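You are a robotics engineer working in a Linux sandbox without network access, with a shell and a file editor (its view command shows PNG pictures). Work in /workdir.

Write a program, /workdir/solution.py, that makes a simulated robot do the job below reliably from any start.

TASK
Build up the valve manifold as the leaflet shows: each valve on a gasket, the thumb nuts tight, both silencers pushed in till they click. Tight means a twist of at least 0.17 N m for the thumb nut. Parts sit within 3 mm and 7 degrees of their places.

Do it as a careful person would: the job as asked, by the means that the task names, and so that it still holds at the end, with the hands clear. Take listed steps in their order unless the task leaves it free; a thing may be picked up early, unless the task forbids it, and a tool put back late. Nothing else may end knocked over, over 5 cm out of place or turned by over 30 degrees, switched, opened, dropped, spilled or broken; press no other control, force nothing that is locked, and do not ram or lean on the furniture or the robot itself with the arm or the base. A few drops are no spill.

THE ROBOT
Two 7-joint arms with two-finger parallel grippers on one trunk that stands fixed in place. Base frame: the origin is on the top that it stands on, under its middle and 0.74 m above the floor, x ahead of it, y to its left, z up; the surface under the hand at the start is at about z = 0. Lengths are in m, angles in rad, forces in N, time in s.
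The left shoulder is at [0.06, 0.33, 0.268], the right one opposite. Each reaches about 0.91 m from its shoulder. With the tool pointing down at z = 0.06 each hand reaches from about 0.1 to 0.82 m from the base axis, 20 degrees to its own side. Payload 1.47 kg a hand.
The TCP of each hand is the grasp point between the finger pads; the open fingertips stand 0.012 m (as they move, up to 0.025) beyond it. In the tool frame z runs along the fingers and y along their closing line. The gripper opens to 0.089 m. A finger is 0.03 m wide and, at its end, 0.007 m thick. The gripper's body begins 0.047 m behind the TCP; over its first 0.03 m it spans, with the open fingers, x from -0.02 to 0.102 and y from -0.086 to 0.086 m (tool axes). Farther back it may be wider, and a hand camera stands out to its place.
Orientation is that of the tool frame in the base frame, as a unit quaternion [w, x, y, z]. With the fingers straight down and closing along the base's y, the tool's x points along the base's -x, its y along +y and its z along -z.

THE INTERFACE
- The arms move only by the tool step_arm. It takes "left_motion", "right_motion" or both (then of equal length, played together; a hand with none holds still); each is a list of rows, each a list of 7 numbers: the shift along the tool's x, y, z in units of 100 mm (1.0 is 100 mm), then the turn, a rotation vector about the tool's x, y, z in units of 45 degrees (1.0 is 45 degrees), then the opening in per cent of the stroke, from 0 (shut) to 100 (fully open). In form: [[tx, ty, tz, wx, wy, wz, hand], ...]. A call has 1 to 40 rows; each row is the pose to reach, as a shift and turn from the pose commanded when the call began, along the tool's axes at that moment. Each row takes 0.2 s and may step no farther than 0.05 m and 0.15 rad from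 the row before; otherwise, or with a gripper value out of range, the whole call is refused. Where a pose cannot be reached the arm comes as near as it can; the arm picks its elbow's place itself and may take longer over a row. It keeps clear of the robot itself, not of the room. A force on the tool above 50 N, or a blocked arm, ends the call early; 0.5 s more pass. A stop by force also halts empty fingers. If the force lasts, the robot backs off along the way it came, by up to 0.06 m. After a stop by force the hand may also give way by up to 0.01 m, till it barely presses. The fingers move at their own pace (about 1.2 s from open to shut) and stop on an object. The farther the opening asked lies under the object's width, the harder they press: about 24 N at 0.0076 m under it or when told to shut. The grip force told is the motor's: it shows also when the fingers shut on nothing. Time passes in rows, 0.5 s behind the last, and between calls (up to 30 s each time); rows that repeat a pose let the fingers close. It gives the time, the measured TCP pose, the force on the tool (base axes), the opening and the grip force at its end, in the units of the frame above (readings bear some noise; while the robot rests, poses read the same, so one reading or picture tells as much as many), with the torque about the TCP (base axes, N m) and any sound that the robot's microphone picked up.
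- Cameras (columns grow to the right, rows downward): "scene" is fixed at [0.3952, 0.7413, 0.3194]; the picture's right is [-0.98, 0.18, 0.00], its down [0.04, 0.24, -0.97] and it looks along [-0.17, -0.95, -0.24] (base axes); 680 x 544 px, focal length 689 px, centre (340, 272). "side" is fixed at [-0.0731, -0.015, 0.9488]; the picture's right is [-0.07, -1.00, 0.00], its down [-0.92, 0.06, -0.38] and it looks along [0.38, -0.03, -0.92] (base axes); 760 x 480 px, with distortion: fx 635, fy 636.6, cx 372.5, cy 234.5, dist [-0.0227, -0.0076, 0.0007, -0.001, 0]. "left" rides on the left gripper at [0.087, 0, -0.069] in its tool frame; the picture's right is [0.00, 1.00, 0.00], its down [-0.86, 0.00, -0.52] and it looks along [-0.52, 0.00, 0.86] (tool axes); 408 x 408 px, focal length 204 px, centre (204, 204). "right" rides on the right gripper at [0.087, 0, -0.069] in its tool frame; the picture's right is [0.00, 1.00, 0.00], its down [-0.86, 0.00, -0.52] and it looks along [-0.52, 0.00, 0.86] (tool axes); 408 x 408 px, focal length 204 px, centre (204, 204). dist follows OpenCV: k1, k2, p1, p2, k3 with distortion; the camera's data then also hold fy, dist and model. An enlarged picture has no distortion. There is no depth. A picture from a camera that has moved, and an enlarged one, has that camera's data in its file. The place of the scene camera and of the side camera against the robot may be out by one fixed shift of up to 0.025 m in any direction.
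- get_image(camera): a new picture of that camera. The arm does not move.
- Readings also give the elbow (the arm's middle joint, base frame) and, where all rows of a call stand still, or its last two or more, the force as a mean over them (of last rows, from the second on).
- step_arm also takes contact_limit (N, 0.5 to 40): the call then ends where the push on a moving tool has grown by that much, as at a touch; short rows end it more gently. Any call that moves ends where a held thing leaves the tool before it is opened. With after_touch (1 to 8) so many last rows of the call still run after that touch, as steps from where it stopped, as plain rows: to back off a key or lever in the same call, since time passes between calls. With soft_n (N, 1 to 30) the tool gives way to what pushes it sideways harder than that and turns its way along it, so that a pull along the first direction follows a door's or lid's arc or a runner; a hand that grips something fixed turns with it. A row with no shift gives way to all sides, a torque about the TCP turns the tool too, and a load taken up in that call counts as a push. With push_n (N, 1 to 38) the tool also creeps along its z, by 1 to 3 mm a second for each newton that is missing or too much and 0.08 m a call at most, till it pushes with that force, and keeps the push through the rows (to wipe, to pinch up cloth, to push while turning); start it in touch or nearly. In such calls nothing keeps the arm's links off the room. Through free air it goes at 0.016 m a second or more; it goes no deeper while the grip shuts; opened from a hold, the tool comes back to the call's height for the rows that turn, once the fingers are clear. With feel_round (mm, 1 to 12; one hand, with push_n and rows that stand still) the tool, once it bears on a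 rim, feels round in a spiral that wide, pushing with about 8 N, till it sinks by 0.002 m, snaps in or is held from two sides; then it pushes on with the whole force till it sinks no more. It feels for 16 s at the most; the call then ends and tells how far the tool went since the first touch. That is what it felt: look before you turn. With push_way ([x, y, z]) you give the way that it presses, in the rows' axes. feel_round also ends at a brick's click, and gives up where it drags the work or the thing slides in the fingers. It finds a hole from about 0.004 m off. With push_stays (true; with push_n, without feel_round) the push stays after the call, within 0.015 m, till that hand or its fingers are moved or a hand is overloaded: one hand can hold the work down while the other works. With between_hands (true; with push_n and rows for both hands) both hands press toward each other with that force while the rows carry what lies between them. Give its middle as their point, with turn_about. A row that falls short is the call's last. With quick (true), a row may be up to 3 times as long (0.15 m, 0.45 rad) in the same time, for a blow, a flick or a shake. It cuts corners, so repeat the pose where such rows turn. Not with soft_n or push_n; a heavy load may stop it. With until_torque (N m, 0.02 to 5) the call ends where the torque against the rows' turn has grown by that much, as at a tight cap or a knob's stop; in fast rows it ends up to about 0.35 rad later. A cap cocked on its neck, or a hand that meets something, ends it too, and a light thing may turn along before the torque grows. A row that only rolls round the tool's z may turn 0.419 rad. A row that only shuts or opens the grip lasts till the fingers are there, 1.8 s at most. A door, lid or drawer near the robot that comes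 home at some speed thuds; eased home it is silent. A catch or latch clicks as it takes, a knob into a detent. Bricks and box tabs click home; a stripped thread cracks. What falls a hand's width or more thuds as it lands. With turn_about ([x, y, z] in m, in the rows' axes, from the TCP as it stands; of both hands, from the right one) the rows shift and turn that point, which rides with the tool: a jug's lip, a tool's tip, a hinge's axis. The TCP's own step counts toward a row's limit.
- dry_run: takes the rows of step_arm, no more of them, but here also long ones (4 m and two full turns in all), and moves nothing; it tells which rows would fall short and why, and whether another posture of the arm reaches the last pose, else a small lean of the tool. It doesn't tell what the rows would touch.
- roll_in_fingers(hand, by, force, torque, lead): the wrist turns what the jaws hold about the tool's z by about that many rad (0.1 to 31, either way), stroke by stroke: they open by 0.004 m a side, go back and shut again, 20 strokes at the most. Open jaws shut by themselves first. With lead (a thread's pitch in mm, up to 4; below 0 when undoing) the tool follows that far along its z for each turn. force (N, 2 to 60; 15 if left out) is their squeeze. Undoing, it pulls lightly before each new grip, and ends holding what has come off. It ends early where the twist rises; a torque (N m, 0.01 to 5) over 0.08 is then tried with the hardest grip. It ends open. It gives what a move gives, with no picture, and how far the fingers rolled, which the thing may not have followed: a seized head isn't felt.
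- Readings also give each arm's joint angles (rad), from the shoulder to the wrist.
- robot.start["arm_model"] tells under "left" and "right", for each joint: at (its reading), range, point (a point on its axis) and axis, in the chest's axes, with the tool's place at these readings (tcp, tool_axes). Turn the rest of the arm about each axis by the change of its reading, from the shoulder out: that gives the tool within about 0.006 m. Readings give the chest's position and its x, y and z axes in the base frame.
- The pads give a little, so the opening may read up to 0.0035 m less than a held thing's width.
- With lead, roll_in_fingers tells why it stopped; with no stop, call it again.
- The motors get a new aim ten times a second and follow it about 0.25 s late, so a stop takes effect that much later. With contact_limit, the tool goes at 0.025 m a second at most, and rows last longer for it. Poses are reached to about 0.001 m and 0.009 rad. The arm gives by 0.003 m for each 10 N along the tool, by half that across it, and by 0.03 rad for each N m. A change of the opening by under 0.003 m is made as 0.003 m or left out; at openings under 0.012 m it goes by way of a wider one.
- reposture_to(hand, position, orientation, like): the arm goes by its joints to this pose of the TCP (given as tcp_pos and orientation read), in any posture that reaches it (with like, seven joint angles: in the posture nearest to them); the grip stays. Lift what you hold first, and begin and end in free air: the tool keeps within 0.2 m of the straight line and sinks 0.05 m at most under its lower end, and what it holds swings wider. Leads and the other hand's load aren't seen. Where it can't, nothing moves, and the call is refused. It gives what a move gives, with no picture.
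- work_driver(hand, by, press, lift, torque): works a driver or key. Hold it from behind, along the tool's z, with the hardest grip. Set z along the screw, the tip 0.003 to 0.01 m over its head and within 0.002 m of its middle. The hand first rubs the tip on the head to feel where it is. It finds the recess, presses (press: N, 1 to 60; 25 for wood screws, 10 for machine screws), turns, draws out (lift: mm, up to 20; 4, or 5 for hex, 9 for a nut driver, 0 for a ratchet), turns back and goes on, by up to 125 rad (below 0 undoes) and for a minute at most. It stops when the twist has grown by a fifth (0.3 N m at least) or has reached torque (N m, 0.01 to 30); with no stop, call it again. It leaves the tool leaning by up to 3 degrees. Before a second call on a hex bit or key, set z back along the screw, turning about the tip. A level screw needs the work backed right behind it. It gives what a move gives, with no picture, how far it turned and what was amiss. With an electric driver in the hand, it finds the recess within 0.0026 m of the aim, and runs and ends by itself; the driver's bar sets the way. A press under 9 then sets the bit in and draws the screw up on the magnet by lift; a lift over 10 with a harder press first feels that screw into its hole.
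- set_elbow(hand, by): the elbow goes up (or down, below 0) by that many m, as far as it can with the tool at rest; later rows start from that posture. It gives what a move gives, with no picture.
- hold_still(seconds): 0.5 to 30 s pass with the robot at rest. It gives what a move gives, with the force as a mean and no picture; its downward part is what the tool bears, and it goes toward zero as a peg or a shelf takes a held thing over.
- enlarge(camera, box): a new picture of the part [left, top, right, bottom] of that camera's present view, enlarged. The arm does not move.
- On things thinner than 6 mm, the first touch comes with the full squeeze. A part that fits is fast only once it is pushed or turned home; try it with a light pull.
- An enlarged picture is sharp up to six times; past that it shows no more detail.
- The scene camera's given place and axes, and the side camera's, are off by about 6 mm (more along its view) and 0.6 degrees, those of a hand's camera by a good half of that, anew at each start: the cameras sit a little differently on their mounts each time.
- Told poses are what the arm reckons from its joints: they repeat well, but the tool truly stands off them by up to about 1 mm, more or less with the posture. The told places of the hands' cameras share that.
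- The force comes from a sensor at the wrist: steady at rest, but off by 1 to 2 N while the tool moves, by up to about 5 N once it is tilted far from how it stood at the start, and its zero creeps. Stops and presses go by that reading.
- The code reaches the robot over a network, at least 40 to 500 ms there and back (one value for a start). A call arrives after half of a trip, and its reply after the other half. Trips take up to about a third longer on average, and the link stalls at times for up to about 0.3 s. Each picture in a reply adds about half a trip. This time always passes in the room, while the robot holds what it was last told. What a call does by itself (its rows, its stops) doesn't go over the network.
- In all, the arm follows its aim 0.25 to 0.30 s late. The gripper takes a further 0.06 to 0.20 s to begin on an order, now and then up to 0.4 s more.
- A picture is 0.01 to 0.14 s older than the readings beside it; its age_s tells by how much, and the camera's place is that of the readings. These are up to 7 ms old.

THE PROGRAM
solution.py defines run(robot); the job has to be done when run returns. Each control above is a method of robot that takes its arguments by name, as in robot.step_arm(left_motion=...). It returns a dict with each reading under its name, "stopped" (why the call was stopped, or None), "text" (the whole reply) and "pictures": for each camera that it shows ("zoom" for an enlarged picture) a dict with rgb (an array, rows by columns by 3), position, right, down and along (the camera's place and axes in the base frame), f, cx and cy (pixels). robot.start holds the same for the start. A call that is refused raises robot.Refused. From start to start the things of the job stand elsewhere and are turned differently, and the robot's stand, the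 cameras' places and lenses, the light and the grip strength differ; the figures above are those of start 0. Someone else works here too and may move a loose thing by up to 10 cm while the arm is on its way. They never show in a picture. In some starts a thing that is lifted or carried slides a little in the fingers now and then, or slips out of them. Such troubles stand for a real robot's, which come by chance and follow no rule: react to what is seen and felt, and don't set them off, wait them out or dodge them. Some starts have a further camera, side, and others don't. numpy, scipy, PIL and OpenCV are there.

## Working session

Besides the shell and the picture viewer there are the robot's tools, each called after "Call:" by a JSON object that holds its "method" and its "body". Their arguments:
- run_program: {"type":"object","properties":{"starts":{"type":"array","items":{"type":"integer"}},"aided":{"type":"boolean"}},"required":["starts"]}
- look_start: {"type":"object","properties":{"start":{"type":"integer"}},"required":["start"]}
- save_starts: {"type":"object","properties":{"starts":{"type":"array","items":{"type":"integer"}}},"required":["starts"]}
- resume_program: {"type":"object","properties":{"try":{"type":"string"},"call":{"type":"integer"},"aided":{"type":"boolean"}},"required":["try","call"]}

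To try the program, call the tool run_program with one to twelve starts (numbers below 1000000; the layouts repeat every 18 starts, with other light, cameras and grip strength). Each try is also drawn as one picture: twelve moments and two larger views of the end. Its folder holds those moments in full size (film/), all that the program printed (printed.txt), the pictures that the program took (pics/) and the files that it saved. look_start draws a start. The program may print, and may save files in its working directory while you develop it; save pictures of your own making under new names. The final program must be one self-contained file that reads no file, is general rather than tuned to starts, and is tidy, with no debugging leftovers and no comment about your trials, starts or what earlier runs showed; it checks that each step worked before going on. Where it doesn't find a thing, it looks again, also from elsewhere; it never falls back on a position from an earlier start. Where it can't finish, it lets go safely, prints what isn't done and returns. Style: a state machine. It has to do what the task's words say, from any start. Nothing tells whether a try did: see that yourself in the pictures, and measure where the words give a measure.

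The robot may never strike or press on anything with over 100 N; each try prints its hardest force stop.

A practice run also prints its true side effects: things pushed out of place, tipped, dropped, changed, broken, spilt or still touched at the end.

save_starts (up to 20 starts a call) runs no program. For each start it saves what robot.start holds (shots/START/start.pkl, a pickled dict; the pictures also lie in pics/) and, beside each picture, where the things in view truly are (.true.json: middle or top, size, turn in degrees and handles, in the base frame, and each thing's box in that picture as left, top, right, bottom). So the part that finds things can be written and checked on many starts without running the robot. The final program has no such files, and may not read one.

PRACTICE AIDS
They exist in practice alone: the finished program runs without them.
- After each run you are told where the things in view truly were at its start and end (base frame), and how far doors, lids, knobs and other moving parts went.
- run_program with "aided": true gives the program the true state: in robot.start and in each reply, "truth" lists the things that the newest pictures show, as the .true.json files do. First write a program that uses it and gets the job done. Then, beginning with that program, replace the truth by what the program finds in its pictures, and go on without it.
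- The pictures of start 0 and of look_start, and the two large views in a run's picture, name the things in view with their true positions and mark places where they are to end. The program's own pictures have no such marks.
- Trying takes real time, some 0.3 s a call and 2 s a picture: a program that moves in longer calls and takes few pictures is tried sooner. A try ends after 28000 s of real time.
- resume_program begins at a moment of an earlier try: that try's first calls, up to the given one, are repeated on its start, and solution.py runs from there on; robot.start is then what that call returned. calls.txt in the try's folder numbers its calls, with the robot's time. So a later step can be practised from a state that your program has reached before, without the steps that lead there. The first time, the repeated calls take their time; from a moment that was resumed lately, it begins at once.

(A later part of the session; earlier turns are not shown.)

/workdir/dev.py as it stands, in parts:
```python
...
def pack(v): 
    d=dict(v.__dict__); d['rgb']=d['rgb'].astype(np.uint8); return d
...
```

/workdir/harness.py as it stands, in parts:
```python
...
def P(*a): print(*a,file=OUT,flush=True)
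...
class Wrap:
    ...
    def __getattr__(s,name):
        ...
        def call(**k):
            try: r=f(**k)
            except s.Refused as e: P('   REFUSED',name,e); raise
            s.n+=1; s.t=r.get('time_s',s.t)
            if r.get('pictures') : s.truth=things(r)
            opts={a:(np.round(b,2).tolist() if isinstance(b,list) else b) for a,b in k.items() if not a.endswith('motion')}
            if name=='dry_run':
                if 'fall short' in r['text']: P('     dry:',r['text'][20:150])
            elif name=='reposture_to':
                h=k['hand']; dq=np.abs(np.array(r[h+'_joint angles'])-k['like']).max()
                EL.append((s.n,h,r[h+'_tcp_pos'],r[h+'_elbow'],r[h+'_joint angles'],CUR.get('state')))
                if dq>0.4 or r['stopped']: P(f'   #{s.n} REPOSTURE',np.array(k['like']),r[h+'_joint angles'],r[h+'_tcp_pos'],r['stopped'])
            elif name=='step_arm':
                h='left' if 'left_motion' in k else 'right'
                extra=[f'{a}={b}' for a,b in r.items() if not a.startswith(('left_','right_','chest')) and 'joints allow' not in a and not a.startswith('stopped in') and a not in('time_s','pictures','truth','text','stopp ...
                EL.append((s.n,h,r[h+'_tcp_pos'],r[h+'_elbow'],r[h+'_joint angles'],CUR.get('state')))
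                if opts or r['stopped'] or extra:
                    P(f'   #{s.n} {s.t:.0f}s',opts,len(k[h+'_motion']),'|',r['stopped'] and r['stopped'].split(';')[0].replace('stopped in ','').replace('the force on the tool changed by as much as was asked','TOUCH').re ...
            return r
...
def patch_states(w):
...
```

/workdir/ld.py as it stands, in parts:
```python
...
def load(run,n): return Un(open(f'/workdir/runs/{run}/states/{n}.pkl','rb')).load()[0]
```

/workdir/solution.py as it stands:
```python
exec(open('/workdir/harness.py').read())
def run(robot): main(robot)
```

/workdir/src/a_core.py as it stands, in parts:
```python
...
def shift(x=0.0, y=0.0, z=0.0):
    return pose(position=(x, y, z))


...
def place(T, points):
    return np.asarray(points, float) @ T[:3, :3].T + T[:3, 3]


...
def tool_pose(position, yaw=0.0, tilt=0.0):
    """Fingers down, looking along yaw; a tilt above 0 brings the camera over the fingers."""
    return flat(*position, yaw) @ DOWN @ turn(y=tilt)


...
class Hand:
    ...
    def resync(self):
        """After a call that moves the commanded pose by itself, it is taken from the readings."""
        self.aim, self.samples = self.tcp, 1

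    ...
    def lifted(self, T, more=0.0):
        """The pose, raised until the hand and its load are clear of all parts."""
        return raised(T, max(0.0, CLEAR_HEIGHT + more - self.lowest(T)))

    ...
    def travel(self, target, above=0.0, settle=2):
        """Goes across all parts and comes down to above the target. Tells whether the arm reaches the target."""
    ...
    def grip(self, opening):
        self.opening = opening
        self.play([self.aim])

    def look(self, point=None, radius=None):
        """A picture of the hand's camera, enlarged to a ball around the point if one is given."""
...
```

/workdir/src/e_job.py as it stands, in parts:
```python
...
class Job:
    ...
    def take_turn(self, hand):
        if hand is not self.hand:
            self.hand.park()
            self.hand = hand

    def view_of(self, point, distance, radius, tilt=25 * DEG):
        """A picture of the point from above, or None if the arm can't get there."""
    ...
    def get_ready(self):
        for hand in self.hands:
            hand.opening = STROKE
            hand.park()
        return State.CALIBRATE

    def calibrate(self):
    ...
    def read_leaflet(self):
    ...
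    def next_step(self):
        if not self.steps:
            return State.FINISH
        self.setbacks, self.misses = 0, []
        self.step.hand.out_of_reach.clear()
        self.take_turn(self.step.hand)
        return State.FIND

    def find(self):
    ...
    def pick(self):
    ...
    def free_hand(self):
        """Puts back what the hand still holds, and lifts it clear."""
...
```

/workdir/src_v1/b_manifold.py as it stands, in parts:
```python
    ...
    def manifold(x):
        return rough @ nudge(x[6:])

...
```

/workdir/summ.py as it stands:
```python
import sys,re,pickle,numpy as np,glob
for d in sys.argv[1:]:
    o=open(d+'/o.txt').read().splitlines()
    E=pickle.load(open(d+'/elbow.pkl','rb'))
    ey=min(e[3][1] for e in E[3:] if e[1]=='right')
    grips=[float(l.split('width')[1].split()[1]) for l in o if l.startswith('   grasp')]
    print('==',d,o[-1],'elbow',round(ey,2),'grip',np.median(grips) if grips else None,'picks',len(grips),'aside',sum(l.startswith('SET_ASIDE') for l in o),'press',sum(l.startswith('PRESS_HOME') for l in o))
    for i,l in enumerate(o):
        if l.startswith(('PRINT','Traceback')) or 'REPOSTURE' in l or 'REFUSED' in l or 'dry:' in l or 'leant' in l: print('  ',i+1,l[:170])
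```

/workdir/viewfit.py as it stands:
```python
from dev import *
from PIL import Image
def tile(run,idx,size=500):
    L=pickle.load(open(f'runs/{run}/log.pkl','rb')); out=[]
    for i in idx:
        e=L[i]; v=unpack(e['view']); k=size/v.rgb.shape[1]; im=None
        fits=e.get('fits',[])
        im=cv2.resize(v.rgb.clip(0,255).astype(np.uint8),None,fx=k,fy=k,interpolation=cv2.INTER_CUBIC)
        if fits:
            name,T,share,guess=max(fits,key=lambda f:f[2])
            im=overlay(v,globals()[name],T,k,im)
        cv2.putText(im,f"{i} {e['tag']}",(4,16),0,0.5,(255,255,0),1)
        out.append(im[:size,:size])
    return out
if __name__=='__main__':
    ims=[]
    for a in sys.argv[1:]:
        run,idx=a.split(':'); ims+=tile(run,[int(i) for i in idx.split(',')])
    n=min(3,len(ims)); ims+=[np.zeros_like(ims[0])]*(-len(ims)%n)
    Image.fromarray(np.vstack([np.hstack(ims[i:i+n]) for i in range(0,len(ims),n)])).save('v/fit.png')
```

View /workdir/v/mf.png

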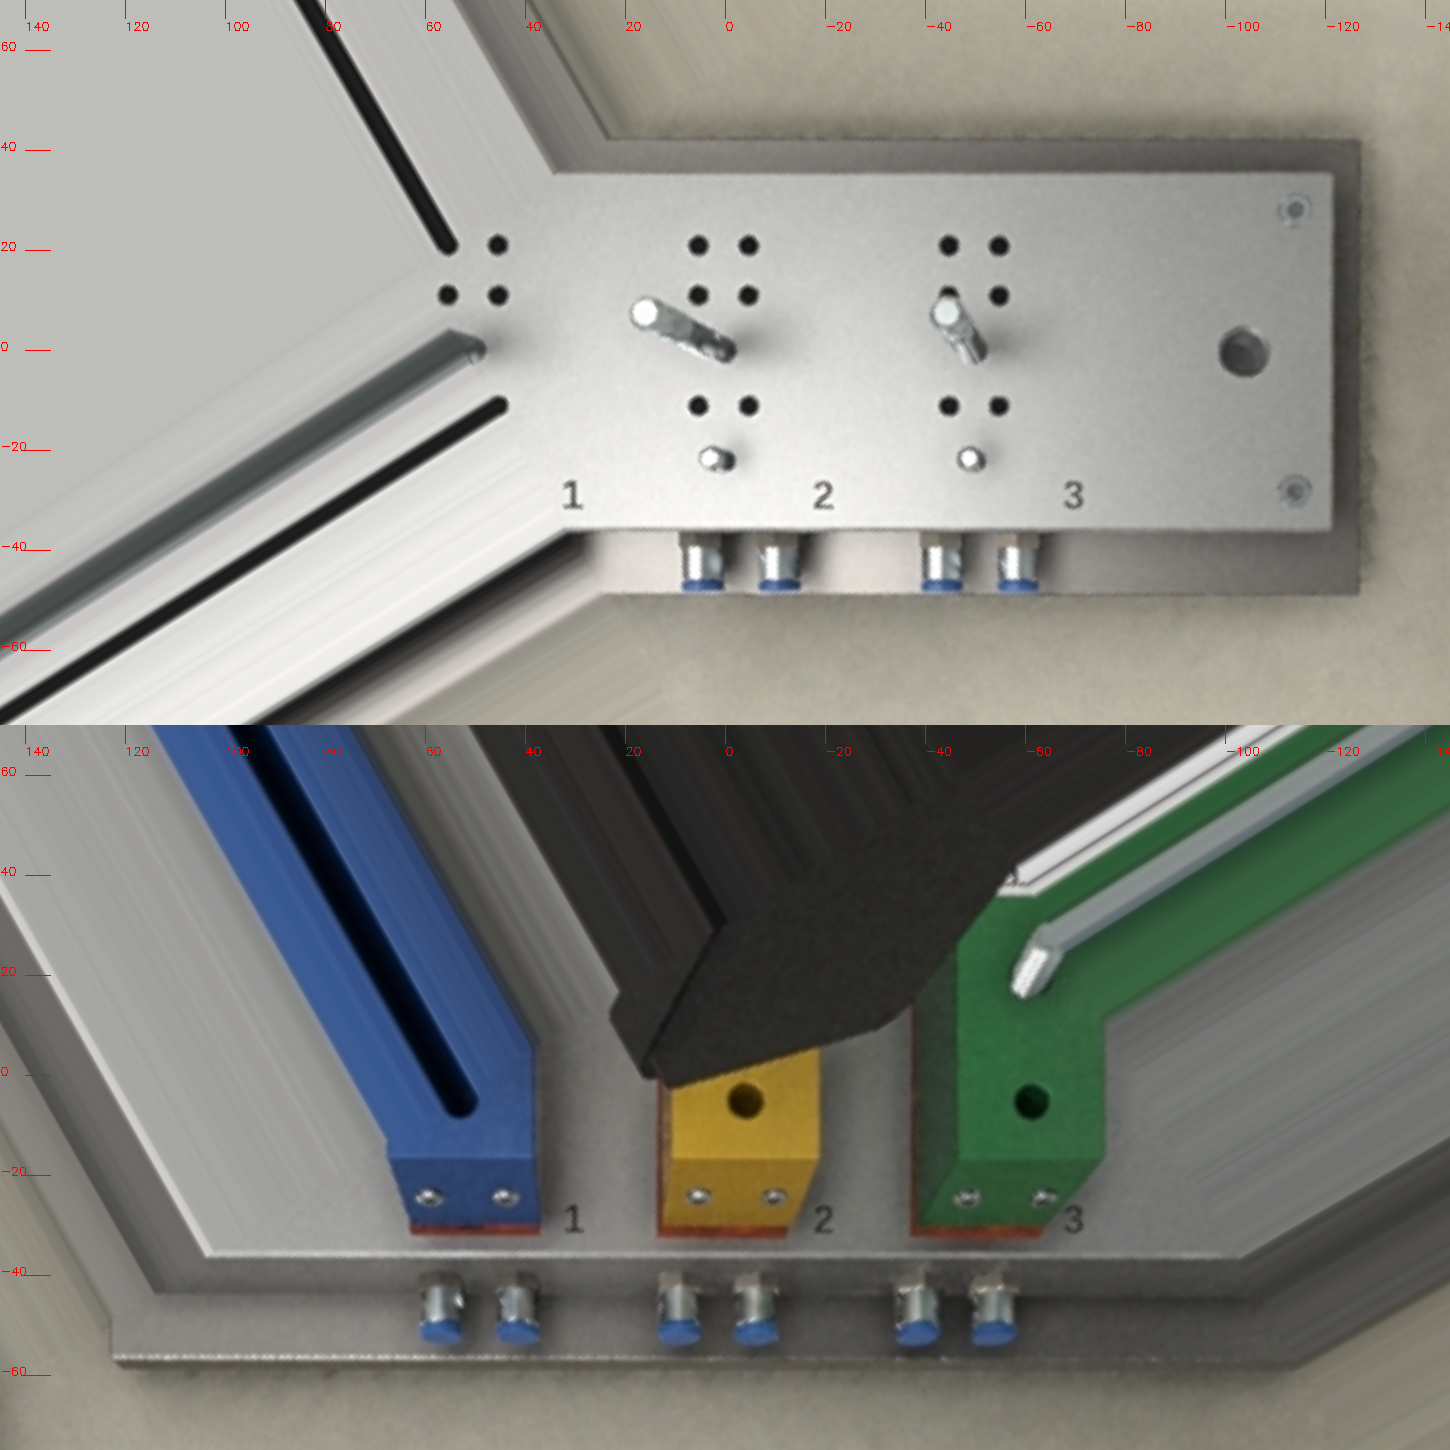

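```bash
cd /workdir && python summ.py runs/025_start26 && grep -n "" runs/025_start26/o.txt | sed -n '60,150p' | cut -c1-260; cat dev.py
```

```text
== runs/025_start26 END 1175.9 855.5721318721771 elbow -0.44 grip 28.0 picks 10 aside 0 press 0
   106 PRINT LOWER: the yellow valve doesn't go down on its stud
   240 PRINT FIND: no thumb nut is to be seen
   246 PRINT FIND: no thumb nut is to be seen
   252 PRINT FIND: no thumb nut is to be seen
   258 PRINT FIND: no thumb nut is to be seen
   264 PRINT FIND: no thumb nut is to be seen
   270 PRINT FIND: no thumb nut is to be seen
   278 PRINT Not done: thumb nut on station 3; silencer in the left exhaust; silencer in the right exhaust
60:   #193 228s {'push_n': 8, 'feel_round': 4, 'push_way': [0.41, -0.01, 0.91]} 2 | None | [252.8 -88.5  62.5] F [-1.5, 2.8, 12.9] T [0.32, -0.01, -0.01] w 0.026 27.8 q7 0.728 the left tool went since the first touch=[-0.0002, 0.0017, 0.0001]
61:   #194 229s {'contact_limit': 5} 3 | row 3: TOUCH | [252.5 -88.3  62.7] F [1.5, -2.1, -0.1] T [-0.04, -0.02, -0.01] w 0.026 28.1 q7 0.73
62:CHECK #196 231s gasket on station 3
63:   truth ('valve gasket', [0.252, -0.09, 0.035], -89.0, 0)
64:   fit ['check'] v31 share 0.88 moved [-0.51  0.59 -0.28 -0.   -0.12  0.94] at [252.76 -89.08  33.81]
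65:NEXT_STEP #201 237s blue valve on station 1
66:FIND #201 237s blue valve on station 1
67:   truth ('solenoid valve', [0.306, 0.166, 0.019], -88.0, 0)
68:   fit ['confirm'] v33 share 1.00 moved [-0.27  0.93  0.04  0.12  0.02  1.89] at [295.07 166.26   5.39]
69:   loose [('blu', [295.0, 166.0, 5.0]), ('yel', [292.0, 275.0, 4.0]), ('gre', [293.0, 220.0, 5.0])]
70:PICK #211 249s blue valve on station 1
71:   #218 259s {'contact_limit': 5} 18 | None | [295.6 166.   38.1] F [0.3, 0.1, -0.1] T [-0.02, 0.03, 0.0] w 0.038 0.0 q7 0.634
72:   grasp [295.08 166.22  23.39] depth 0.01 yaw 182 tilt 0 gap 0.006 width 0.026 28.3 held [  -0.42   -0.27   32.71 -179.88    0.09   -0.02]
73:CARRY #220 262s blue valve on station 1
74:   truth ('solenoid valve', [0.306, 0.166, 0.049], -88.0, 0)
75:   fit ['follow_load'] v34 share 0.91 moved [-0.61  0.18  0.13 -0.1  -0.33 -0.11] at [293.96 166.72  35.82]
76:   yaw -180 [ 0.97 -0.13  0.06  2.54  0.01  0.73  1.01]
77:LOWER #225 267s blue valve on station 1
78:   truth ('solenoid valve', [0.265, 0.008, 0.095], -90.0, 2)
79:   fit ['follow_load'] v35 share 0.95 moved [-0.1  -0.13 -1.42  0.05  1.98 -0.12] at [252.95   9.03  81.9 ]
80:   #228 274s {'contact_limit': 5} 23 | row 23: TOUCH | [253.    9.8  70.8] F [0.2, -0.1, 0.2] T [0.0, 0.02, -0.01] w 0.026 27.8 q7 1.086
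81:CHECK #230 276s blue valve on station 1
82:   truth ('solenoid valve', [0.265, 0.01, 0.05], -90.0, 0)
83:   fit ['check'] v36 share 0.97 moved [ 0.76 -0.27 -0.56 -0.03  0.23 -0.23] at [253.67  10.06  36.5 ]
84:NEXT_STEP #235 283s yellow valve on station 2
85:FIND #235 283s yellow valve on station 2
86:   truth ('solenoid valve', [0.303, 0.274, 0.019], -88.0, 0)
87:   fit ['confirm'] v38 share 0.97 moved [0.14 0.27 0.32 0.56 0.07 2.  ] at [291.72 274.45   5.56]
88:   loose [('yel', [292.0, 274.0, 6.0]), ('gre', [293.0, 220.0, 5.0])]
89:PICK #245 294s yellow valve on station 2
90:   #252 305s {'contact_limit': 5} 18 | None | [295.4 274.4  40.7] F [0.1, -0.3, -0.1] T [0.03, 0.01, -0.01] w 0.038 0.0 q7 0.176
91:   grasp [291.74 274.28  23.56] depth 0.01 yaw 182 tilt -12 gap 0.006 width 0.026 28.1 held [   3.76    0.12   35.23 -178.78   -0.03   18.78]
92:CARRY #254 307s yellow valve on station 2
93:   truth ('solenoid valve', [0.303, 0.275, 0.049], -88.0, 0)
94:   fit ['follow_load'] v39 share 0.87 moved [-0.69  0.54  0.16 -0.33 -0.18 -0.01] at [290.81 275.27  35.63]
95:   yaw -180 [0.87 0.07 0.13 2.28 0.21 0.92 0.87]
96:LOWER #259 312s yellow valve on station 2
97:   truth ('solenoid valve', [0.265, -0.04, 0.097], -90.0, 0)
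98:   fit ['follow_load'] v40 share 0.91 moved [-0.33 -0.02  0.06 -0.01 -0.05 -0.01] at [253.26 -39.    83.6 ]
99:   #262 318s {'contact_limit': 5} 23 | row 19: TOUCH | [257.4 -40.5  81.1] F [-2.9, -0.1, -2.0] T [0.02, 0.02, -0.01] w 0.026 28.1 q7 0.834
100:   truth ('solenoid valve', [0.265, -0.04, 0.097], -90.0, 0)
101:   fit ['follow_load'] v41 share 0.91 moved [-0.13 -0.29 -0.07  0.01  0.08 -0.02] at [253.27 -39.69  84.11]
102:   #266 325s {'contact_limit': 5} 23 | row 19: TOUCH | [257.3 -39.6  81.4] F [-1.0, 0.4, -1.8] T [-0.03, 0.01, 0.0] w 0.026 27.6 q7 0.836
103:   truth ('solenoid valve', [0.266, -0.04, 0.098], -90.0, 0)
104:   fit ['follow_load'] v42 share 0.94 moved [-0.05  0.11 -0.04 -0.07 -0.1   0.12] at [253.45 -39.59  84.78]
105:   #270 333s {'contact_limit': 5} 24 | row 20: TOUCH | [257.4 -40.5  80.7] F [-0.9, 0.0, -1.8] T [0.02, 0.01, -0.01] w 0.026 27.6 q7 0.831
106:PRINT LOWER: the yellow valve doesn't go down on its stud
107:RECOVER #271 335s yellow valve on station 2
108:   #276 342s {'contact_limit': 5} 10 | row 10: TOUCH | [296.2 274.1  40.8] F [-0.5, 0.0, 0.3] T [0.02, 0.04, -0.01] w 0.026 27.7 q7 0.171
109:CHECK #278 344s yellow valve on station 2
110:   fit ['check'] v43 share 0.16 moved [-0.04 -0.1  -0.04  0.16  0.06  1.11] at [253.05 -39.77  37.04]
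111:FIND #283 349s yellow valve on station 2
112:   truth ('solenoid valve', [0.304, 0.274, 0.019], -88.0, 0)
113:   fit ['confirm'] v45 share 0.97 moved [-1.38 -0.06  3.    0.1   0.03  2.03] at [292.85 274.25   5.37]
114:   loose [('yel', [293.0, 274.0, 5.0]), ('gre', [293.0, 220.0, 5.0])]
115:PICK #293 359s yellow valve on station 2
116:   #300 369s {'contact_limit': 5} 18 | None | [292.6 273.9  38.3] F [0.0, 0.1, 0.2] T [-0.03, 0.01, 0.0] w 0.0384 0.0 q7 -2.861
117:   grasp [292.86 274.22  23.37] depth 0.01 yaw 2 tilt 0 gap 0.006 width 0.026 28.1 held [  -0.16    0.44   33.03   -0.14 -179.97    0.69]
118:CARRY #302 372s yellow valve on station 2
119:   truth ('solenoid valve', [0.304, 0.274, 0.049], -88.0, 0)
120:   fit ['follow_load'] v46 share 1.00 moved [ 0.71 -0.12  0.15 -0.08 -0.35  0.11] at [293.56 274.22  35.01]
121:   yaw 0 [ 1.   -0.01  0.08  2.4   0.02  0.75 -2.08]
122:LOWER #307 376s yellow valve on station 2
123:   truth ('solenoid valve', [0.264, -0.04, 0.098], -90.0, 1)
124:   fit ['follow_load'] v47 share 0.96 moved [ 0.15 -0.12 -0.45 -0.06 -0.14 -0.04] at [254.19 -39.56  84.15]
125:   #310 383s {'contact_limit': 5} 24 | None | [252.8 -40.2  69.7] F [-0.2, 0.1, 1.4] T [0.01, -0.08, 0.0] w 0.026 28.0 q7 -2.056
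126:CHECK #312 385s yellow valve on station 2
127:   truth ('solenoid valve', [0.263, -0.04, 0.05], -90.0, 0)
128:   fit ['check'] v48 share 0.95 moved [-0.06 -0.16 -1.11 -0.23 -0.24 -0.08] at [253.03 -39.83  35.97]
129:NEXT_STEP #317 389s green valve on station 3
130:FIND #317 389s green valve on station 3
131:   truth ('solenoid valve', [0.305, 0.22, 0.019], -88.0, 0)
132:   fit ['confirm'] v50 share 1.00 moved [ 0.34  1.06 -0.18 -0.15 -0.    1.91] at [293.44 220.02   5.52]
133:   loose [('gre', [293.0, 220.0, 6.0])]
134:PICK #327 400s green valve on station 3
135:   #334 411s {'contact_limit': 5} 18 | None | [293.6 219.9  38.2] F [0.0, 0.0, 0.1] T [-0.01, -0.01, 0.0] w 0.038 0.1 q7 0.468
136:   grasp [293.44 220.07  23.52] depth 0.01 yaw 182 tilt 0 gap 0.006 width 0.026 27.9 held [ -0.09   0.01  32.78 179.61   0.05  -0.17]
137:CARRY #336 414s green valve on station 3
138:   truth ('solenoid valve', [0.305, 0.221, 0.049], -88.0, 0)
139:   fit ['follow_load'] v51 share 0.97 moved [-0.49 -0.03  0.17  0.1  -0.12  0.06] at [292.65 220.57  35.29]
140:   yaw -180 [ 1.09  0.14  0.04  2.22 -0.01  0.79  1.15]
141:LOWER #341 419s green valve on station 3
142:   truth ('solenoid valve', [0.264, -0.091, 0.097], -90.0, 0)
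143:   fit ['follow_load'] v52 share 0.91 moved [-0.05 -0.01 -0.2   0.08 -0.21  0.03] at [252.37 -90.66  83.39]
144:   #344 426s {'contact_limit': 5} 23 | None | [253.8 -90.3  69.3] F [-0.4, 0.8, 2.8] T [0.04, 0.01, -0.03] w 0.026 28.1 q7 1.141
145:CHECK #346 428s green valve on station 3
146:   truth ('solenoid valve', [0.264, -0.091, 0.05], -90.0, 0)
147:   fit ['check'] v53 share 0.92 moved [ 0.59 -0.37 -0.54  0.43  0.01 -0.6 ] at [253.86 -90.03  36.55]
148:NEXT_STEP #351 435s thumb nut on station 1
149:FIND #355 439s thumb nut on station 1
150:   truth ('thumb nut', [0.287, -0.313, 0.013], -76.0, 0)
import glob, pickle, time, sys, os
sys.path.insert(0,'/workdir')
_src=''.join(open(f).read() for f in sorted(glob.glob('/workdir/src/*.py')))
open('/tmp/_sol_%d.py'%os.getpid(),'w').write(_src)
exec(compile(_src,'/tmp/_sol_%d.py'%os.getpid(),'exec'))
np.set_printoptions(precision=2,suppress=True,linewidth=170)
def vec(T):
    v=as_vector(T); return np.r_[v[:3]*1e3,v[3:]/DEG]
def overlay(view,samples,T,k=2,im=None,col=(0,255,255)):
    if im is None: im=cv2.resize(view.rgb.clip(0,255).astype(np.uint8),None,fx=k,fy=k,interpolation=cv2.INTER_CUBIC)
    if callable(samples): samples=samples(place(inv(T),view.eye))
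    P=place(T,samples[:,:3]); s=view.sees(P)
    for u,ok in zip(view.project(P)*k-0.5,s):
        if abs(u).max()<1e4: cv2.circle(im,(int(round(u[0]*16)),int(round(u[1]*16))),16,col if ok else (255,0,255),-1,cv2.LINE_AA,4)
    return im
def pack(v): 
    d=dict(v.__dict__); d['rgb']=d['rgb'].astype(np.uint8); return d
def unpack(d):
    v=View.__new__(View); v.__dict__.update(d); v.rgb=v.rgb.astype(np.float32); return v
```

```bash
cd /workdir && grep -n "" runs/025_start28/o.txt | sed -n '118,175p' | cut -c1-230
```

```text
118:   #296 489s {'contact_limit': 5} 24 | None | [303.5   9.2  69.9] F [-0.5, 0.9, 1.8] T [0.0, -0.02, -0.02] w 0.0259 27.7 q7 0.929
119:CHECK #298 492s green valve on station 3
120:   truth ('solenoid valve', [0.314, 0.01, 0.05], -90.0, 0)
121:   fit ['check'] v46 share 0.97 moved [ 0.43  0.04 -0.8   0.08 -0.02  0.24] at [303.61   9.77  36.09]
122:NEXT_STEP #303 500s thumb nut on station 1
123:FIND #307 506s thumb nut on station 1
124:   truth ('thumb nut', [0.282, -0.157, 0.013], -172.0, 0)
125:   fit ['confirm'] v48 share 0.89 moved [ 1.22 -0.42  3.04  0.02 -0.12  0.  ] at [ 281.61 -156.99    6.1 ]
126:   loose [('thu', [268.0, -255.0, 6.0]), ('thu', [267.0, -202.0, 6.0]), ('thu', [282.0, -157.0, 6.0]), ('sil', [359.0, -164.0, 13.0]), ('sil', [370.0, -239.0, 13.0])]
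127:PICK #317 524s thumb nut on station 1
128:   #324 538s {'contact_limit': 5} 18 | None | [ 282.4 -156.8   35.8] F [-0.3, -0.1, -0.3] T [0.01, -0.05, 0.0] w 0.0319 0.0 q7 0.915
129:   grasp [ 281.58 -156.99   17.6 ] depth 0.006500000000000001 yaw 165 tilt 0 gap 0.004 width 0.0245 27.8 held [ -0.83   0.41  29.89  -0.   179.89   0.03]
130:CARRY #326 541s thumb nut on station 1
131:   truth ('thumb nut', [0.282, -0.157, 0.044], -172.0, 1)
132:   fit ['follow_load'] v49 share 0.82 moved [ 0.55 -0.85 -0.15  0.3  -0.93  0.  ] at [ 281.5  -156.03   36.65]
133:   yaw -120 [ 1.02  0.24  0.05  2.09 -0.01  0.79  0.03]
134:LOWER #331 549s thumb nut on station 1
135:   truth ('thumb nut', [0.303, 0.111, 0.092], -97.0, 1)
136:   fit ['follow_load'] v50 share 0.95 moved [-0.18  0.42 -0.07 -0.07 -0.73 -0.  ] at [302.16 111.19  84.47]
137:   #334 554s {'contact_limit': 5} 9 | row 5: TOUCH | [302.4 110.8 105.3] F [-0.3, -0.7, 0.0] T [0.01, -0.03, 0.0] w 0.0245 27.7 q7 0.026
138:   #335 563s {'push_n': 8, 'feel_round': 4, 'push_way': [-0.03, 0.0, 1.0]} 2 | row 2: it sank and bears again, or is held from two sides | [303.1 110.5  99. ] F [-0.6, 0.0, 0.3] T [0.02, -0.1, -0.01] w 0.0245 27.9 q7 0.016 the
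139:   #336 564s {'contact_limit': 5} 3 | row 3: TOUCH | [303.1 110.5  99. ] F [-0.5, 0.2, 0.5] T [-0.03, -0.08, -0.03] w 0.0245 27.9 q7 0.019
140:CHECK #338 567s thumb nut on station 1
141:   truth ('thumb nut', [0.303, 0.11, 0.078], -94.0, 0)
142:   fit ['check'] v51 share 0.92 moved [ 0.07  0.08  5.71 -0.03 -0.03  0.  ] at [302.5  110.19  70.85]
143:SCREW_DOWN #343 574s thumb nut on station 1
144:   #348 584s {'contact_limit': 5} 13 | None | [302.  110.3  97.1] F [0.1, -0.2, -0.1] T [0.04, 0.01, 0.0] w 0.0324 0.1 q7 -2.079
145:   #354 595s {'until_torque': 0.08} 13 | None | [302.9 110.2  97.5] F [-0.5, 0.0, 0.2] T [0.04, -0.04, -0.02] w 0.0245 27.8 q7 2.302
146:   #359 608s {'until_torque': 0.08} 13 | None | [302.5 109.6  96.2] F [0.1, -3.5, -0.2] T [0.1, -0.04, 0.01] w 0.024 27.9 q7 2.487
147:   #364 621s {'until_torque': 0.08} 13 | None | [302.6 109.9  96.9] F [-0.6, -0.9, -0.3] T [0.09, -0.03, 0.0] w 0.0245 28.1 q7 2.494
148:   #369 633s {'until_torque': 0.08} 13 | None | [302.8 109.8  96.8] F [-0.3, -0.9, -0.1] T [0.03, 0.0, -0.01] w 0.0245 27.9 q7 2.492
149:   #374 646s {'until_torque': 0.08} 13 | None | [302.7 110.4  96.4] F [0.6, -0.3, -0.4] T [0.11, 0.01, 0.02] w 0.024 27.9 q7 2.503
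150:   #379 659s {'until_torque': 0.08} 13 | None | [302.7 109.8  96.2] F [0.3, 0.7, -0.4] T [0.08, -0.08, 0.02] w 0.024 27.9 q7 2.519
151:   #384 673s {'until_torque': 0.08} 13 | None | [302.6 109.8  96.3] F [-0.2, 0.0, -0.2] T [0.05, -0.06, -0.02] w 0.0245 27.9 q7 2.513
152:   #389 685s {'until_torque': 0.08} 13 | row 9: TORQUE | [302.5 109.8  96.6] F [-1.2, -1.1, -0.1] T [-0.05, -0.03, -0.06] w 0.024 28.1 q7 0.401
153:TIGHTEN #389 685s thumb nut on station 1
154:   #394 694s {'until_torque': 0.19} 8 | row 3: TORQUE | [303.3 110.1  96.7] F [1.5, -0.3, 0.1] T [-0.01, -0.06, -0.05] w 0.024 28.0 q7 -1.852
155:CHECK #396 697s thumb nut on station 1
156:   truth ('thumb nut', [0.303, 0.11, 0.072], -115.0, 0)
157:   fit ['check'] v52 share 0.94 moved [ 0.05  0.08  0.46 -0.12 -0.   -0.  ] at [302.48 110.2   65.6 ]
158:NEXT_STEP #401 703s thumb nut on station 2
159:FIND #401 703s thumb nut on station 2
160:   truth ('thumb nut', [0.268, -0.202, 0.013], 90.0, 0)
161:   fit ['confirm'] v54 share 0.85 moved [ 1.56  1.24  3.22  0.05  0.14 -0.  ] at [ 268.18 -201.67    6.72]
162:   loose [('thu', [268.0, -256.0, 5.0]), ('thu', [268.0, -202.0, 7.0]), ('sil', [359.0, -165.0, 13.0]), ('sil', [371.0, -239.0, 13.0])]
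163:PICK #411 723s thumb nut on station 2
164:   #418 739s {'contact_limit': 5} 18 | None | [ 272.2 -199.6   39.6] F [0.3, 0.0, -0.2] T [0.0, 0.03, 0.01] w 0.0324 0.1 q7 0.017
165:   grasp [ 268.21 -201.68   18.22] depth 0.006500000000000001 yaw 210 tilt -12 gap 0.004 width 0.024 27.1 held [   2.75   -0.11   33.45   -0.05 -168.03   -0.46]
166:CARRY #420 742s thumb nut on station 2
167:   truth ('thumb nut', [0.268, -0.202, 0.043], 90.0, 0)
168:   fit ['follow_load'] v55 share 0.90 moved [ 0.1  -0.36 -0.02  0.1  -1.27  0.  ] at [ 267.71 -201.51   36.5 ]
169:   yaw -120 [ 0.98  0.25  0.04  2.03 -0.02  1.05 -0.02]
170:LOWER #425 749s thumb nut on station 2
171:   truth ('thumb nut', [0.302, 0.059, 0.091], 120.0, 1)
172:   fit ['follow_load'] v56 share 0.93 moved [ 0.04  0.08 -0.22  0.    0.01 -0.  ] at [302.01  59.21  84.69]
173:   #428 754s {'contact_limit': 5} 10 | row 9: TOUCH | [304.5  63.6 105.1] F [-0.3, -0.3, 0.3] T [0.09, 0.01, 0.01] w 0.024 27.6 q7 -0.01
174:CHECK #430 757s thumb nut on station 2
175:   truth ('thumb nut', [0.303, 0.06, 0.078], 120.0, 0)
```

```bash
cd /workdir && grep -n "" runs/025_start28/o.txt | sed -n '190,250p' | cut -c1-200; python - <<'E'
import pickle
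L=pickle.load(open('/workdir/runs/025_start28/log.pkl','rb'))
print([(i,e['tag'][:3],e['view']['rgb'].shape[0]) for i,e in enumerate(L)][58:])
E
```

```text
190:   truth ('thumb nut', [0.303, 0.06, 0.072], 117.0, 0)
191:   fit ['check'] v58 share 0.92 moved [-0.07  0.14 -0.06 -0.07 -0.1   0.  ] at [302.5   60.25  65.06]
192:NEXT_STEP #493 897s thumb nut on station 3
193:FIND #493 897s thumb nut on station 3
194:   truth ('thumb nut', [0.268, -0.256, 0.013], 90.0, 0)
195:   fit ['confirm'] v60 share 0.85 moved [1.3  0.92 2.36 0.12 0.25 0.  ] at [ 267.94 -255.86    6.44]
196:   loose [('thu', [268.0, -256.0, 6.0]), ('sil', [359.0, -165.0, 13.0]), ('sil', [371.0, -240.0, 13.0])]
197:PICK #503 914s thumb nut on station 3
198:   #510 930s {'contact_limit': 5} 18 | None | [ 272.5 -254.9   39. ] F [0.0, -0.3, -0.4] T [0.04, 0.02, 0.0] w 0.0319 0.0 q7 0.045
199:   grasp [ 267.99 -255.89   17.94] depth 0.006500000000000001 yaw 195 tilt -12 gap 0.004 width 0.024 27.6 held [   2.31   -0.31   32.59   -0.05 -168.15   -0.46]
200:CARRY #512 933s thumb nut on station 3
201:   truth ('thumb nut', [0.268, -0.256, 0.043], 90.0, 1)
202:   fit ['follow_load'] v61 share 0.88 moved [ 0.26 -0.35  0.04  0.07 -1.18  0.  ] at [ 267.6  -255.59   36.69]
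203:   #515 REPOSTURE [ 0.96  0.11  0.    2.19 -0.02  1.03 -0.08] [0.824, 0.065, 0.089, 2.231, -0.03, 1.049, -0.054] [0.3111, -0.0133, 0.1314] stopped (right hand): the held thing left the tool; the c
204:PRINT CARRY: the right hand was stopped: stopped (right hand): the held thing left the tool; the commanded pose is now the measured one
205:RECOVER #515 938s thumb nut on station 3
206:CHECK #517 940s thumb nut on station 3
207:   fit ['check'] v62 share 0.28 moved [-0.03 -0.07 13.01  0.06 -0.07  0.  ] at [302.7   10.04  78.1 ]
208:FIND #522 948s thumb nut on station 3
209:   truth ('thumb nut', [0.327, -0.095, 0.008], -136.0, 180)
210:   fit ['confirm'] v65 share 0.63 moved [-0.05 -0.65 -0.79  0.14 -0.04 -0.  ] at [326.18 -94.79   0.15]
211:   loose [('thu', [326.0, -95.0, 0.0]), ('sil', [362.0, -169.0, 15.0])]
212:PICK #537 973s thumb nut on station 3
213:   #544 991s {'contact_limit': 5} 18 | None | [326.3 -92.8  35.3] F [-0.1, 0.1, -0.5] T [0.0, -0.01, 0.01] w 0.0319 0.1 q7 -1.365
214:PRINT PICK: the fingers didn't close on the thumb nut
215:RECOVER #545 993s thumb nut on station 3
216:CHECK #551 1002s thumb nut on station 3
217:   fit ['check'] v66 share 0.27 moved [-0.08 -0.15 13.28  0.2  -0.09  0.  ] at [302.65   9.96  78.37]
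218:FIND #556 1009s thumb nut on station 3
219:   fit ['confirm'] v68 share 0.67 moved [ 0.35 -3.06  5.87 -0.14  0.01 -0.  ] at [327.8  -93.61   2.2 ]
220:   loose [('thu', [328.0, -94.0, 2.0]), ('sil', [359.0, -165.0, 13.0]), ('sil', [371.0, -240.0, 13.0])]
221:PICK #566 1027s thumb nut on station 3
222:   #573 1042s {'contact_limit': 5} 18 | None | [327.9 -95.5  35.7] F [0.0, -0.4, -0.6] T [0.08, 0.01, 0.0] w 0.0319 0.0 q7 1.101
223:PRINT PICK: the fingers didn't close on the thumb nut
224:RECOVER #574 1044s thumb nut on station 3
225:CHECK #580 1055s thumb nut on station 3
226:   fit ['check'] v69 share 0.25 moved [-0.01 -0.08 12.84  0.2   0.05  0.  ] at [302.72  10.03  77.93]
227:FIND #585 1062s thumb nut on station 3
228:   truth ('thumb nut', [0.331, -0.086, 0.008], -137.0, 180)
229:   fit ['confirm'] v72 share 0.68 moved [ 0.15 -0.89  0.61 -0.01 -0.07  0.  ] at [330.36 -85.36   0.21]
230:   loose [('thu', [330.0, -85.0, 0.0]), ('sil', [362.0, -169.0, 14.0])]
231:PICK #600 1086s thumb nut on station 3
232:   #607 1104s {'contact_limit': 5} 18 | None | [330.8 -89.2  32.7] F [-0.2, -0.1, -0.2] T [0.01, -0.02, 0.0] w 0.0319 0.1 q7 -1.381
233:   grasp [330.35 -85.36  11.71] depth 0.006500000000000001 yaw 270 tilt 12 gap 0.004 width 0.0245 28.0 held [ -2.85  -0.44  32.82   0.01 167.98  -0.1 ]
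234:CARRY #609 1107s thumb nut on station 3
235:   truth ('thumb nut', [0.331, -0.086, 0.038], -137.0, 180)
236:   fit ['follow_load'] v73 share 0.73 moved [-0.39  0.03  2.69 -0.02 -0.3  -0.  ] at [330.29 -84.97  32.5 ]
237:   yaw -180 [ 0.9  -0.06  0.12  2.51 -0.31  0.61  1.26]
238:LOWER #614 1115s thumb nut on station 3
239:   truth ('thumb nut', [0.302, 0.01, 0.089], 126.0, 179)
240:   fit ['follow_load'] v74 share 0.72 moved [-2.58 -0.16  3.3   0.03  1.74 -0.  ] at [305.3   10.53  87.61]
241:   #617 1119s {'contact_limit': 5} 10 | row 3: TOUCH | [297.1   9.6 108.4] F [-0.7, -0.2, 0.4] T [0.02, -0.04, 0.02] w 0.024 28.4 q7 1.229
242:   #618 1126s {'push_n': 8, 'feel_round': 4, 'push_way': [-0.18, 0.0, 0.98]} 2 | row 2: it sank and bears again, or is held from two sides | [296.3  10.2 101.7] F [-0.4, -0.1, 0.5] T [0.03, -0.03,
243:   #619 1127s {'contact_limit': 5} 6 | row 3: TOUCH | [296.3  10.2 101.8] F [-0.3, -0.1, 0.4] T [0.0, -0.04, 0.01] w 0.024 28.3 q7 1.274
244:   truth ('thumb nut', [0.3, 0.01, 0.087], 121.0, 158)
245:   fit ['follow_load'] v75 share 0.60 moved [-3.48 -0.04 -5.13  0.01 -1.9   0.  ] at [306.37  10.6   78.99]
246:   #623 1133s {'contact_limit': 5} 9 | row 7: TOUCH | [292.1  10.  105.2] F [-0.7, -0.4, 0.5] T [0.02, -0.06, 0.01] w 0.024 28.0 q7 1.293
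247:   #625 1136s {} 2 | None | [291.9   8.7 145.4] F [-0.3, -0.4, -0.4] T [0.04, -0.06, 0.01] w 0.0331 0.1 q7 1.225 heard=thud
248:CHECK #625 1136s thumb nut on station 3
249:   #626 1138s {} 1 | None | [292.    8.8 145.2] F [-0.3, -0.4, -0.5] T [0.06, -0.05, 0.02] w 0.0888 0.1 q7 1.225 heard=thud
250:   fit ['check'] v76 share 0.33 moved [-0.01 -0.07 13.32  0.13  0.01  0.  ] at [302.72  10.04  78.41]
[(58, 'CHE', 408), (59, 'FIN', 408), (60, 'FIN', 408), (61, 'CAR', 408), (62, 'CHE', 408), (63, 'FIN', 408), (64, 'FIN', 408), (65, 'FIN', 408), (66, 'CHE', 408), (67, 'FIN', 408), (68, 'FIN', 408), (69, 'CHE', 408), (70, 'FIN', 408), (71, 'FIN', 408), (72, 'FIN', 408), (73, 'CAR', 408), (74, 'LOW', 408), (75, 'LOW', 408), (76, 'CHE', 408), (77, 'FIN', 408), (78, 'FIN', 408), (79, 'FIN', 408), (80, 'FIN', 408), (81, 'FIN', 408), (82, 'FIN', 408), (83, 'CHE', 408), (84, 'FIN', 408), (85, 'FIN', 408), (86, 'FIN', 408), (87, 'FIN', 408), (88, 'FIN', 408), (89, 'FIN', 408), (90, 'FIN', 408), (91, 'FIN', 408), (92, 'CHE', 408), (93, 'FIN', 408), (94, 'FIN', 408), (95, 'FIN', 408), (96, 'FIN', 408), (97, 'FIN', 408), (98, 'FIN', 408), (99, 'FIN', 408), (100, 'FIN', 408), (101, 'CHE', 408)]
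```

```bash
cd /workdir && python viewfit.py 025_start28:60,61,62,64,65,72,73,74,75
```

```text
(no output)
```

View /workdir/v/fit.png

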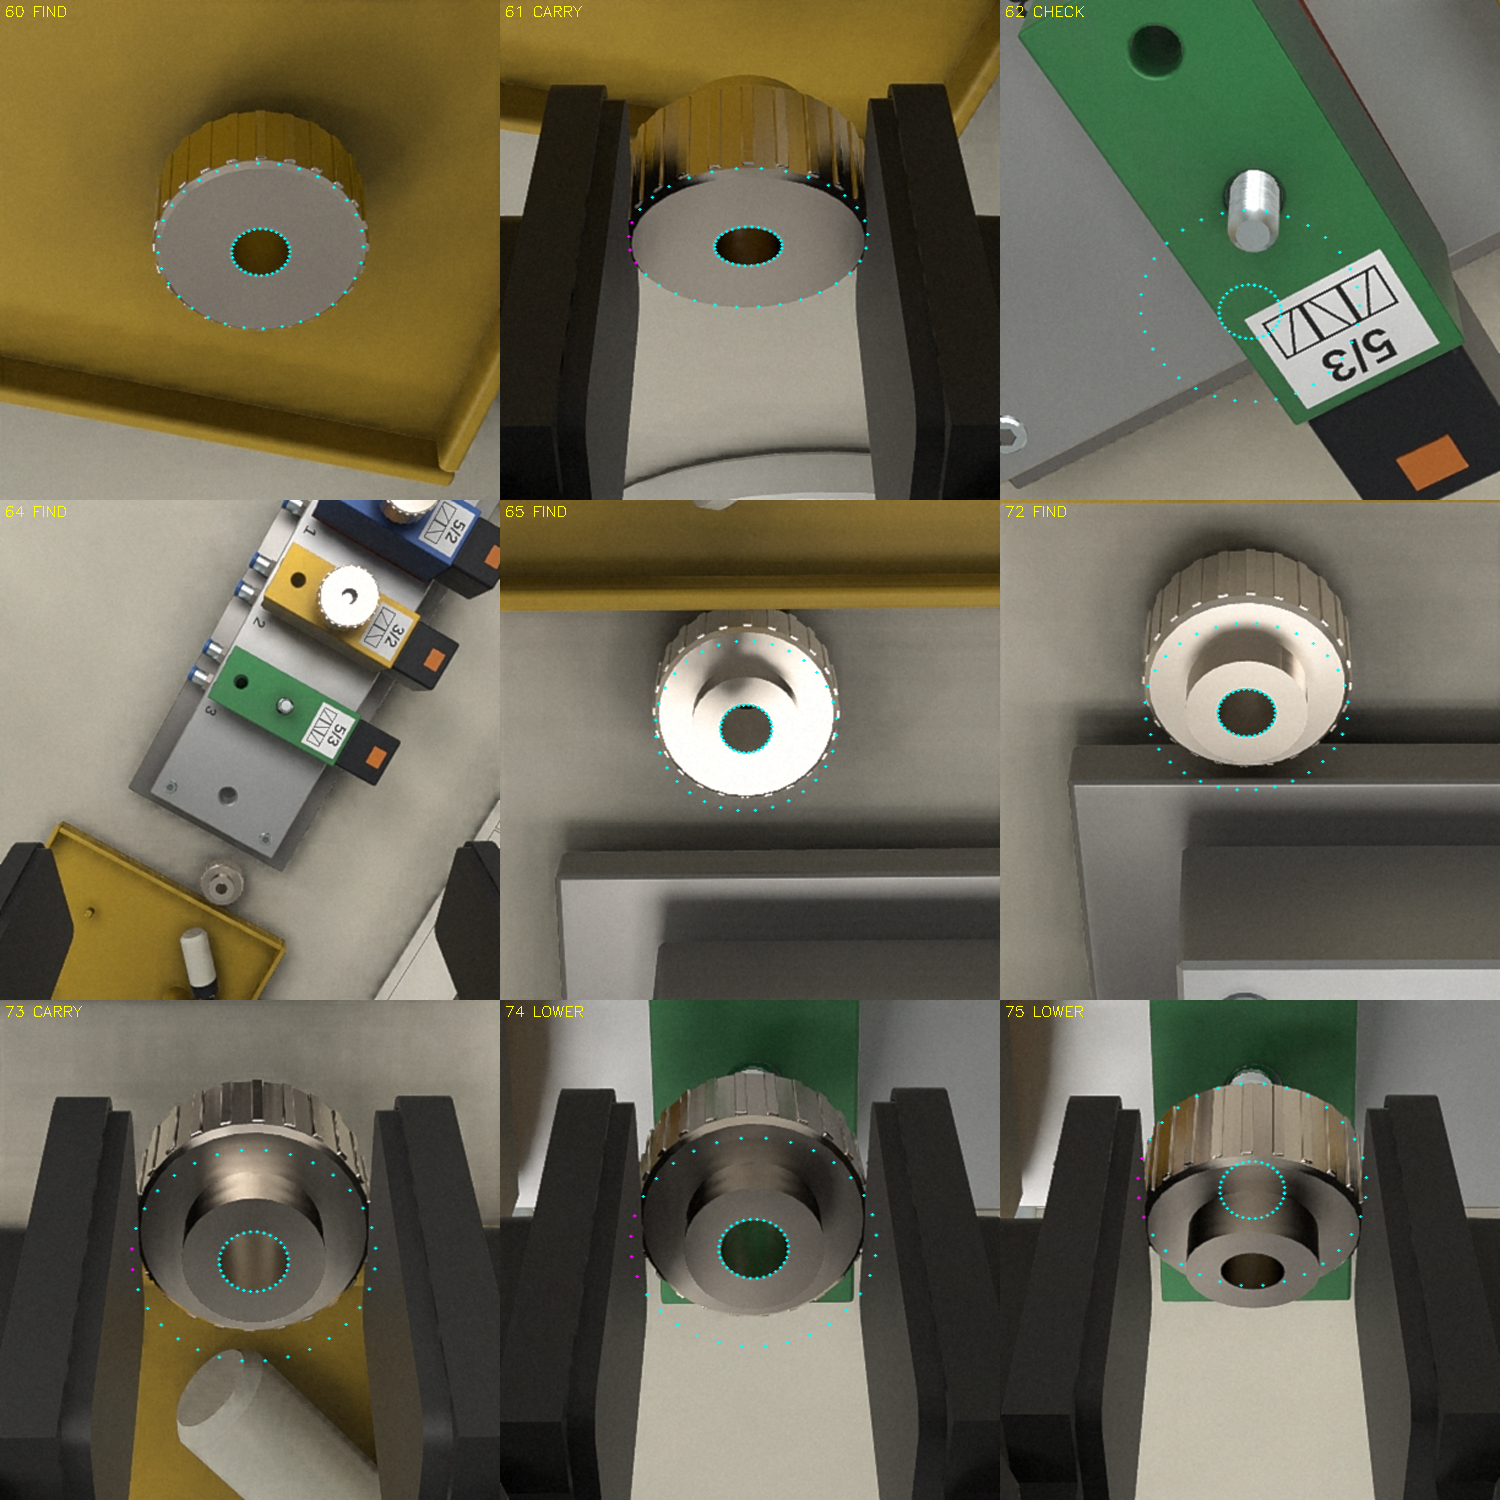

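```bash
cd /workdir && cat > exp_drop.py <<'E'
exec(open('/workdir/harness.py').read())
def run(robot):
    w=Wrap(robot); job=Job(w); patch_states(w); t0=time.time()
    rng=np.random.default_rng(int(abs(robot.start['right_tcp_pos'][1])*1e4))
    D=[]
    try:
        job.get_ready(); job.calibrate(); job.read_leaflet(); steps=list(job.steps)
        def overview(h):
            job.take_turn(h); h.opening=STROKE
            for yaw in (0,30):
                if h.travel(tool_pose(place(h.manifold,(0.01,0,0.13)),h.side*yaw*DEG)):
                    v=h.look(h.manifold[:3,3],0.135); D.append(dict(tag='over',view=pack(v),hand=h.name,manifold=h.manifold,truth=w.truth))
        overview(job.left)
        for i in (0,1,3,4,6,7,8):
            try:
                job.steps=[steps[i]]; job.next_step(); job.find(); job.pick(); h=job.hand
                a=h.lifted(h.aim); h.go(a,settle=0)
                seat=(h.manifold@steps[i].seat)[:3,3]; way=(seat-a[:3,3])*(1,1,0); f=rng.uniform(0.0,0.8)
                n=int(np.linalg.norm(way)/0.035)+1; rows=[]
                for k in range(n+2):
                    if k/n>=f: h.opening=0.05
                    rows.append(h.row(shift(*(way*min(k+1,n)/n))@a))
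                h.call('step_arm',**{h.name+'_motion':rows}); h.resync(); h.load=None; h.grip(STROKE)
            except Trouble as e:
                P('TROUBLE',e); job.free_hand()
        overview(job.right)
        seen={}
        for h in (job.right,job.left):
            job.take_turn(h); found=[]
            for x,y in ((0.01,0.26),(0,0.08),(0,-0.08),(-0.08,0.2)):
                c=np.r_[job.room.manifold[:2,3]+(x,h.side*y),0.01]
                v=job.view_of(c,0.27,0.14)
                if v is None: continue
                D.append(dict(tag='far',view=pack(v),hand=h.name,centre=c,manifold=h.manifold,truth=w.truth))
                for t in w.truth:
                    if t['name'] in (('thumb nut',) if h.side<0 else ('valve gasket','solenoid valve')) and not any(np.allclose(t['centre'],u['centre'],atol=0.003) for u in found): found.append(t)
            for t in found:
                P('REST',t['name'],t['centre'],t.get('yaw'),t.get('tilt'))
                if h.side>0 and not t.get('tilt'): continue
                for yaw in (rng.uniform(-60,60),rng.uniform(100,260)):
                    try:
                        if h.travel(tool_pose(np.array(t['centre'])+(0,0,0.095),yaw*DEG)):
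                            v=h.look(np.array(t['centre']),0.032 if h.side<0 else 0.06); D.append(dict(tag='near',view=pack(v),hand=h.name,thing=t,manifold=h.manifold,truth=w.truth))
                    except Trouble as e: P('TROUBLE',e)
    except BaseException: P(traceback.format_exc())
    finally:
        pickle.dump(D,open('drops.pkl','wb')); P('END',w.t,time.time()-t0)
E
cp exp_drop.py solution.py
```

```text
(no output)
```

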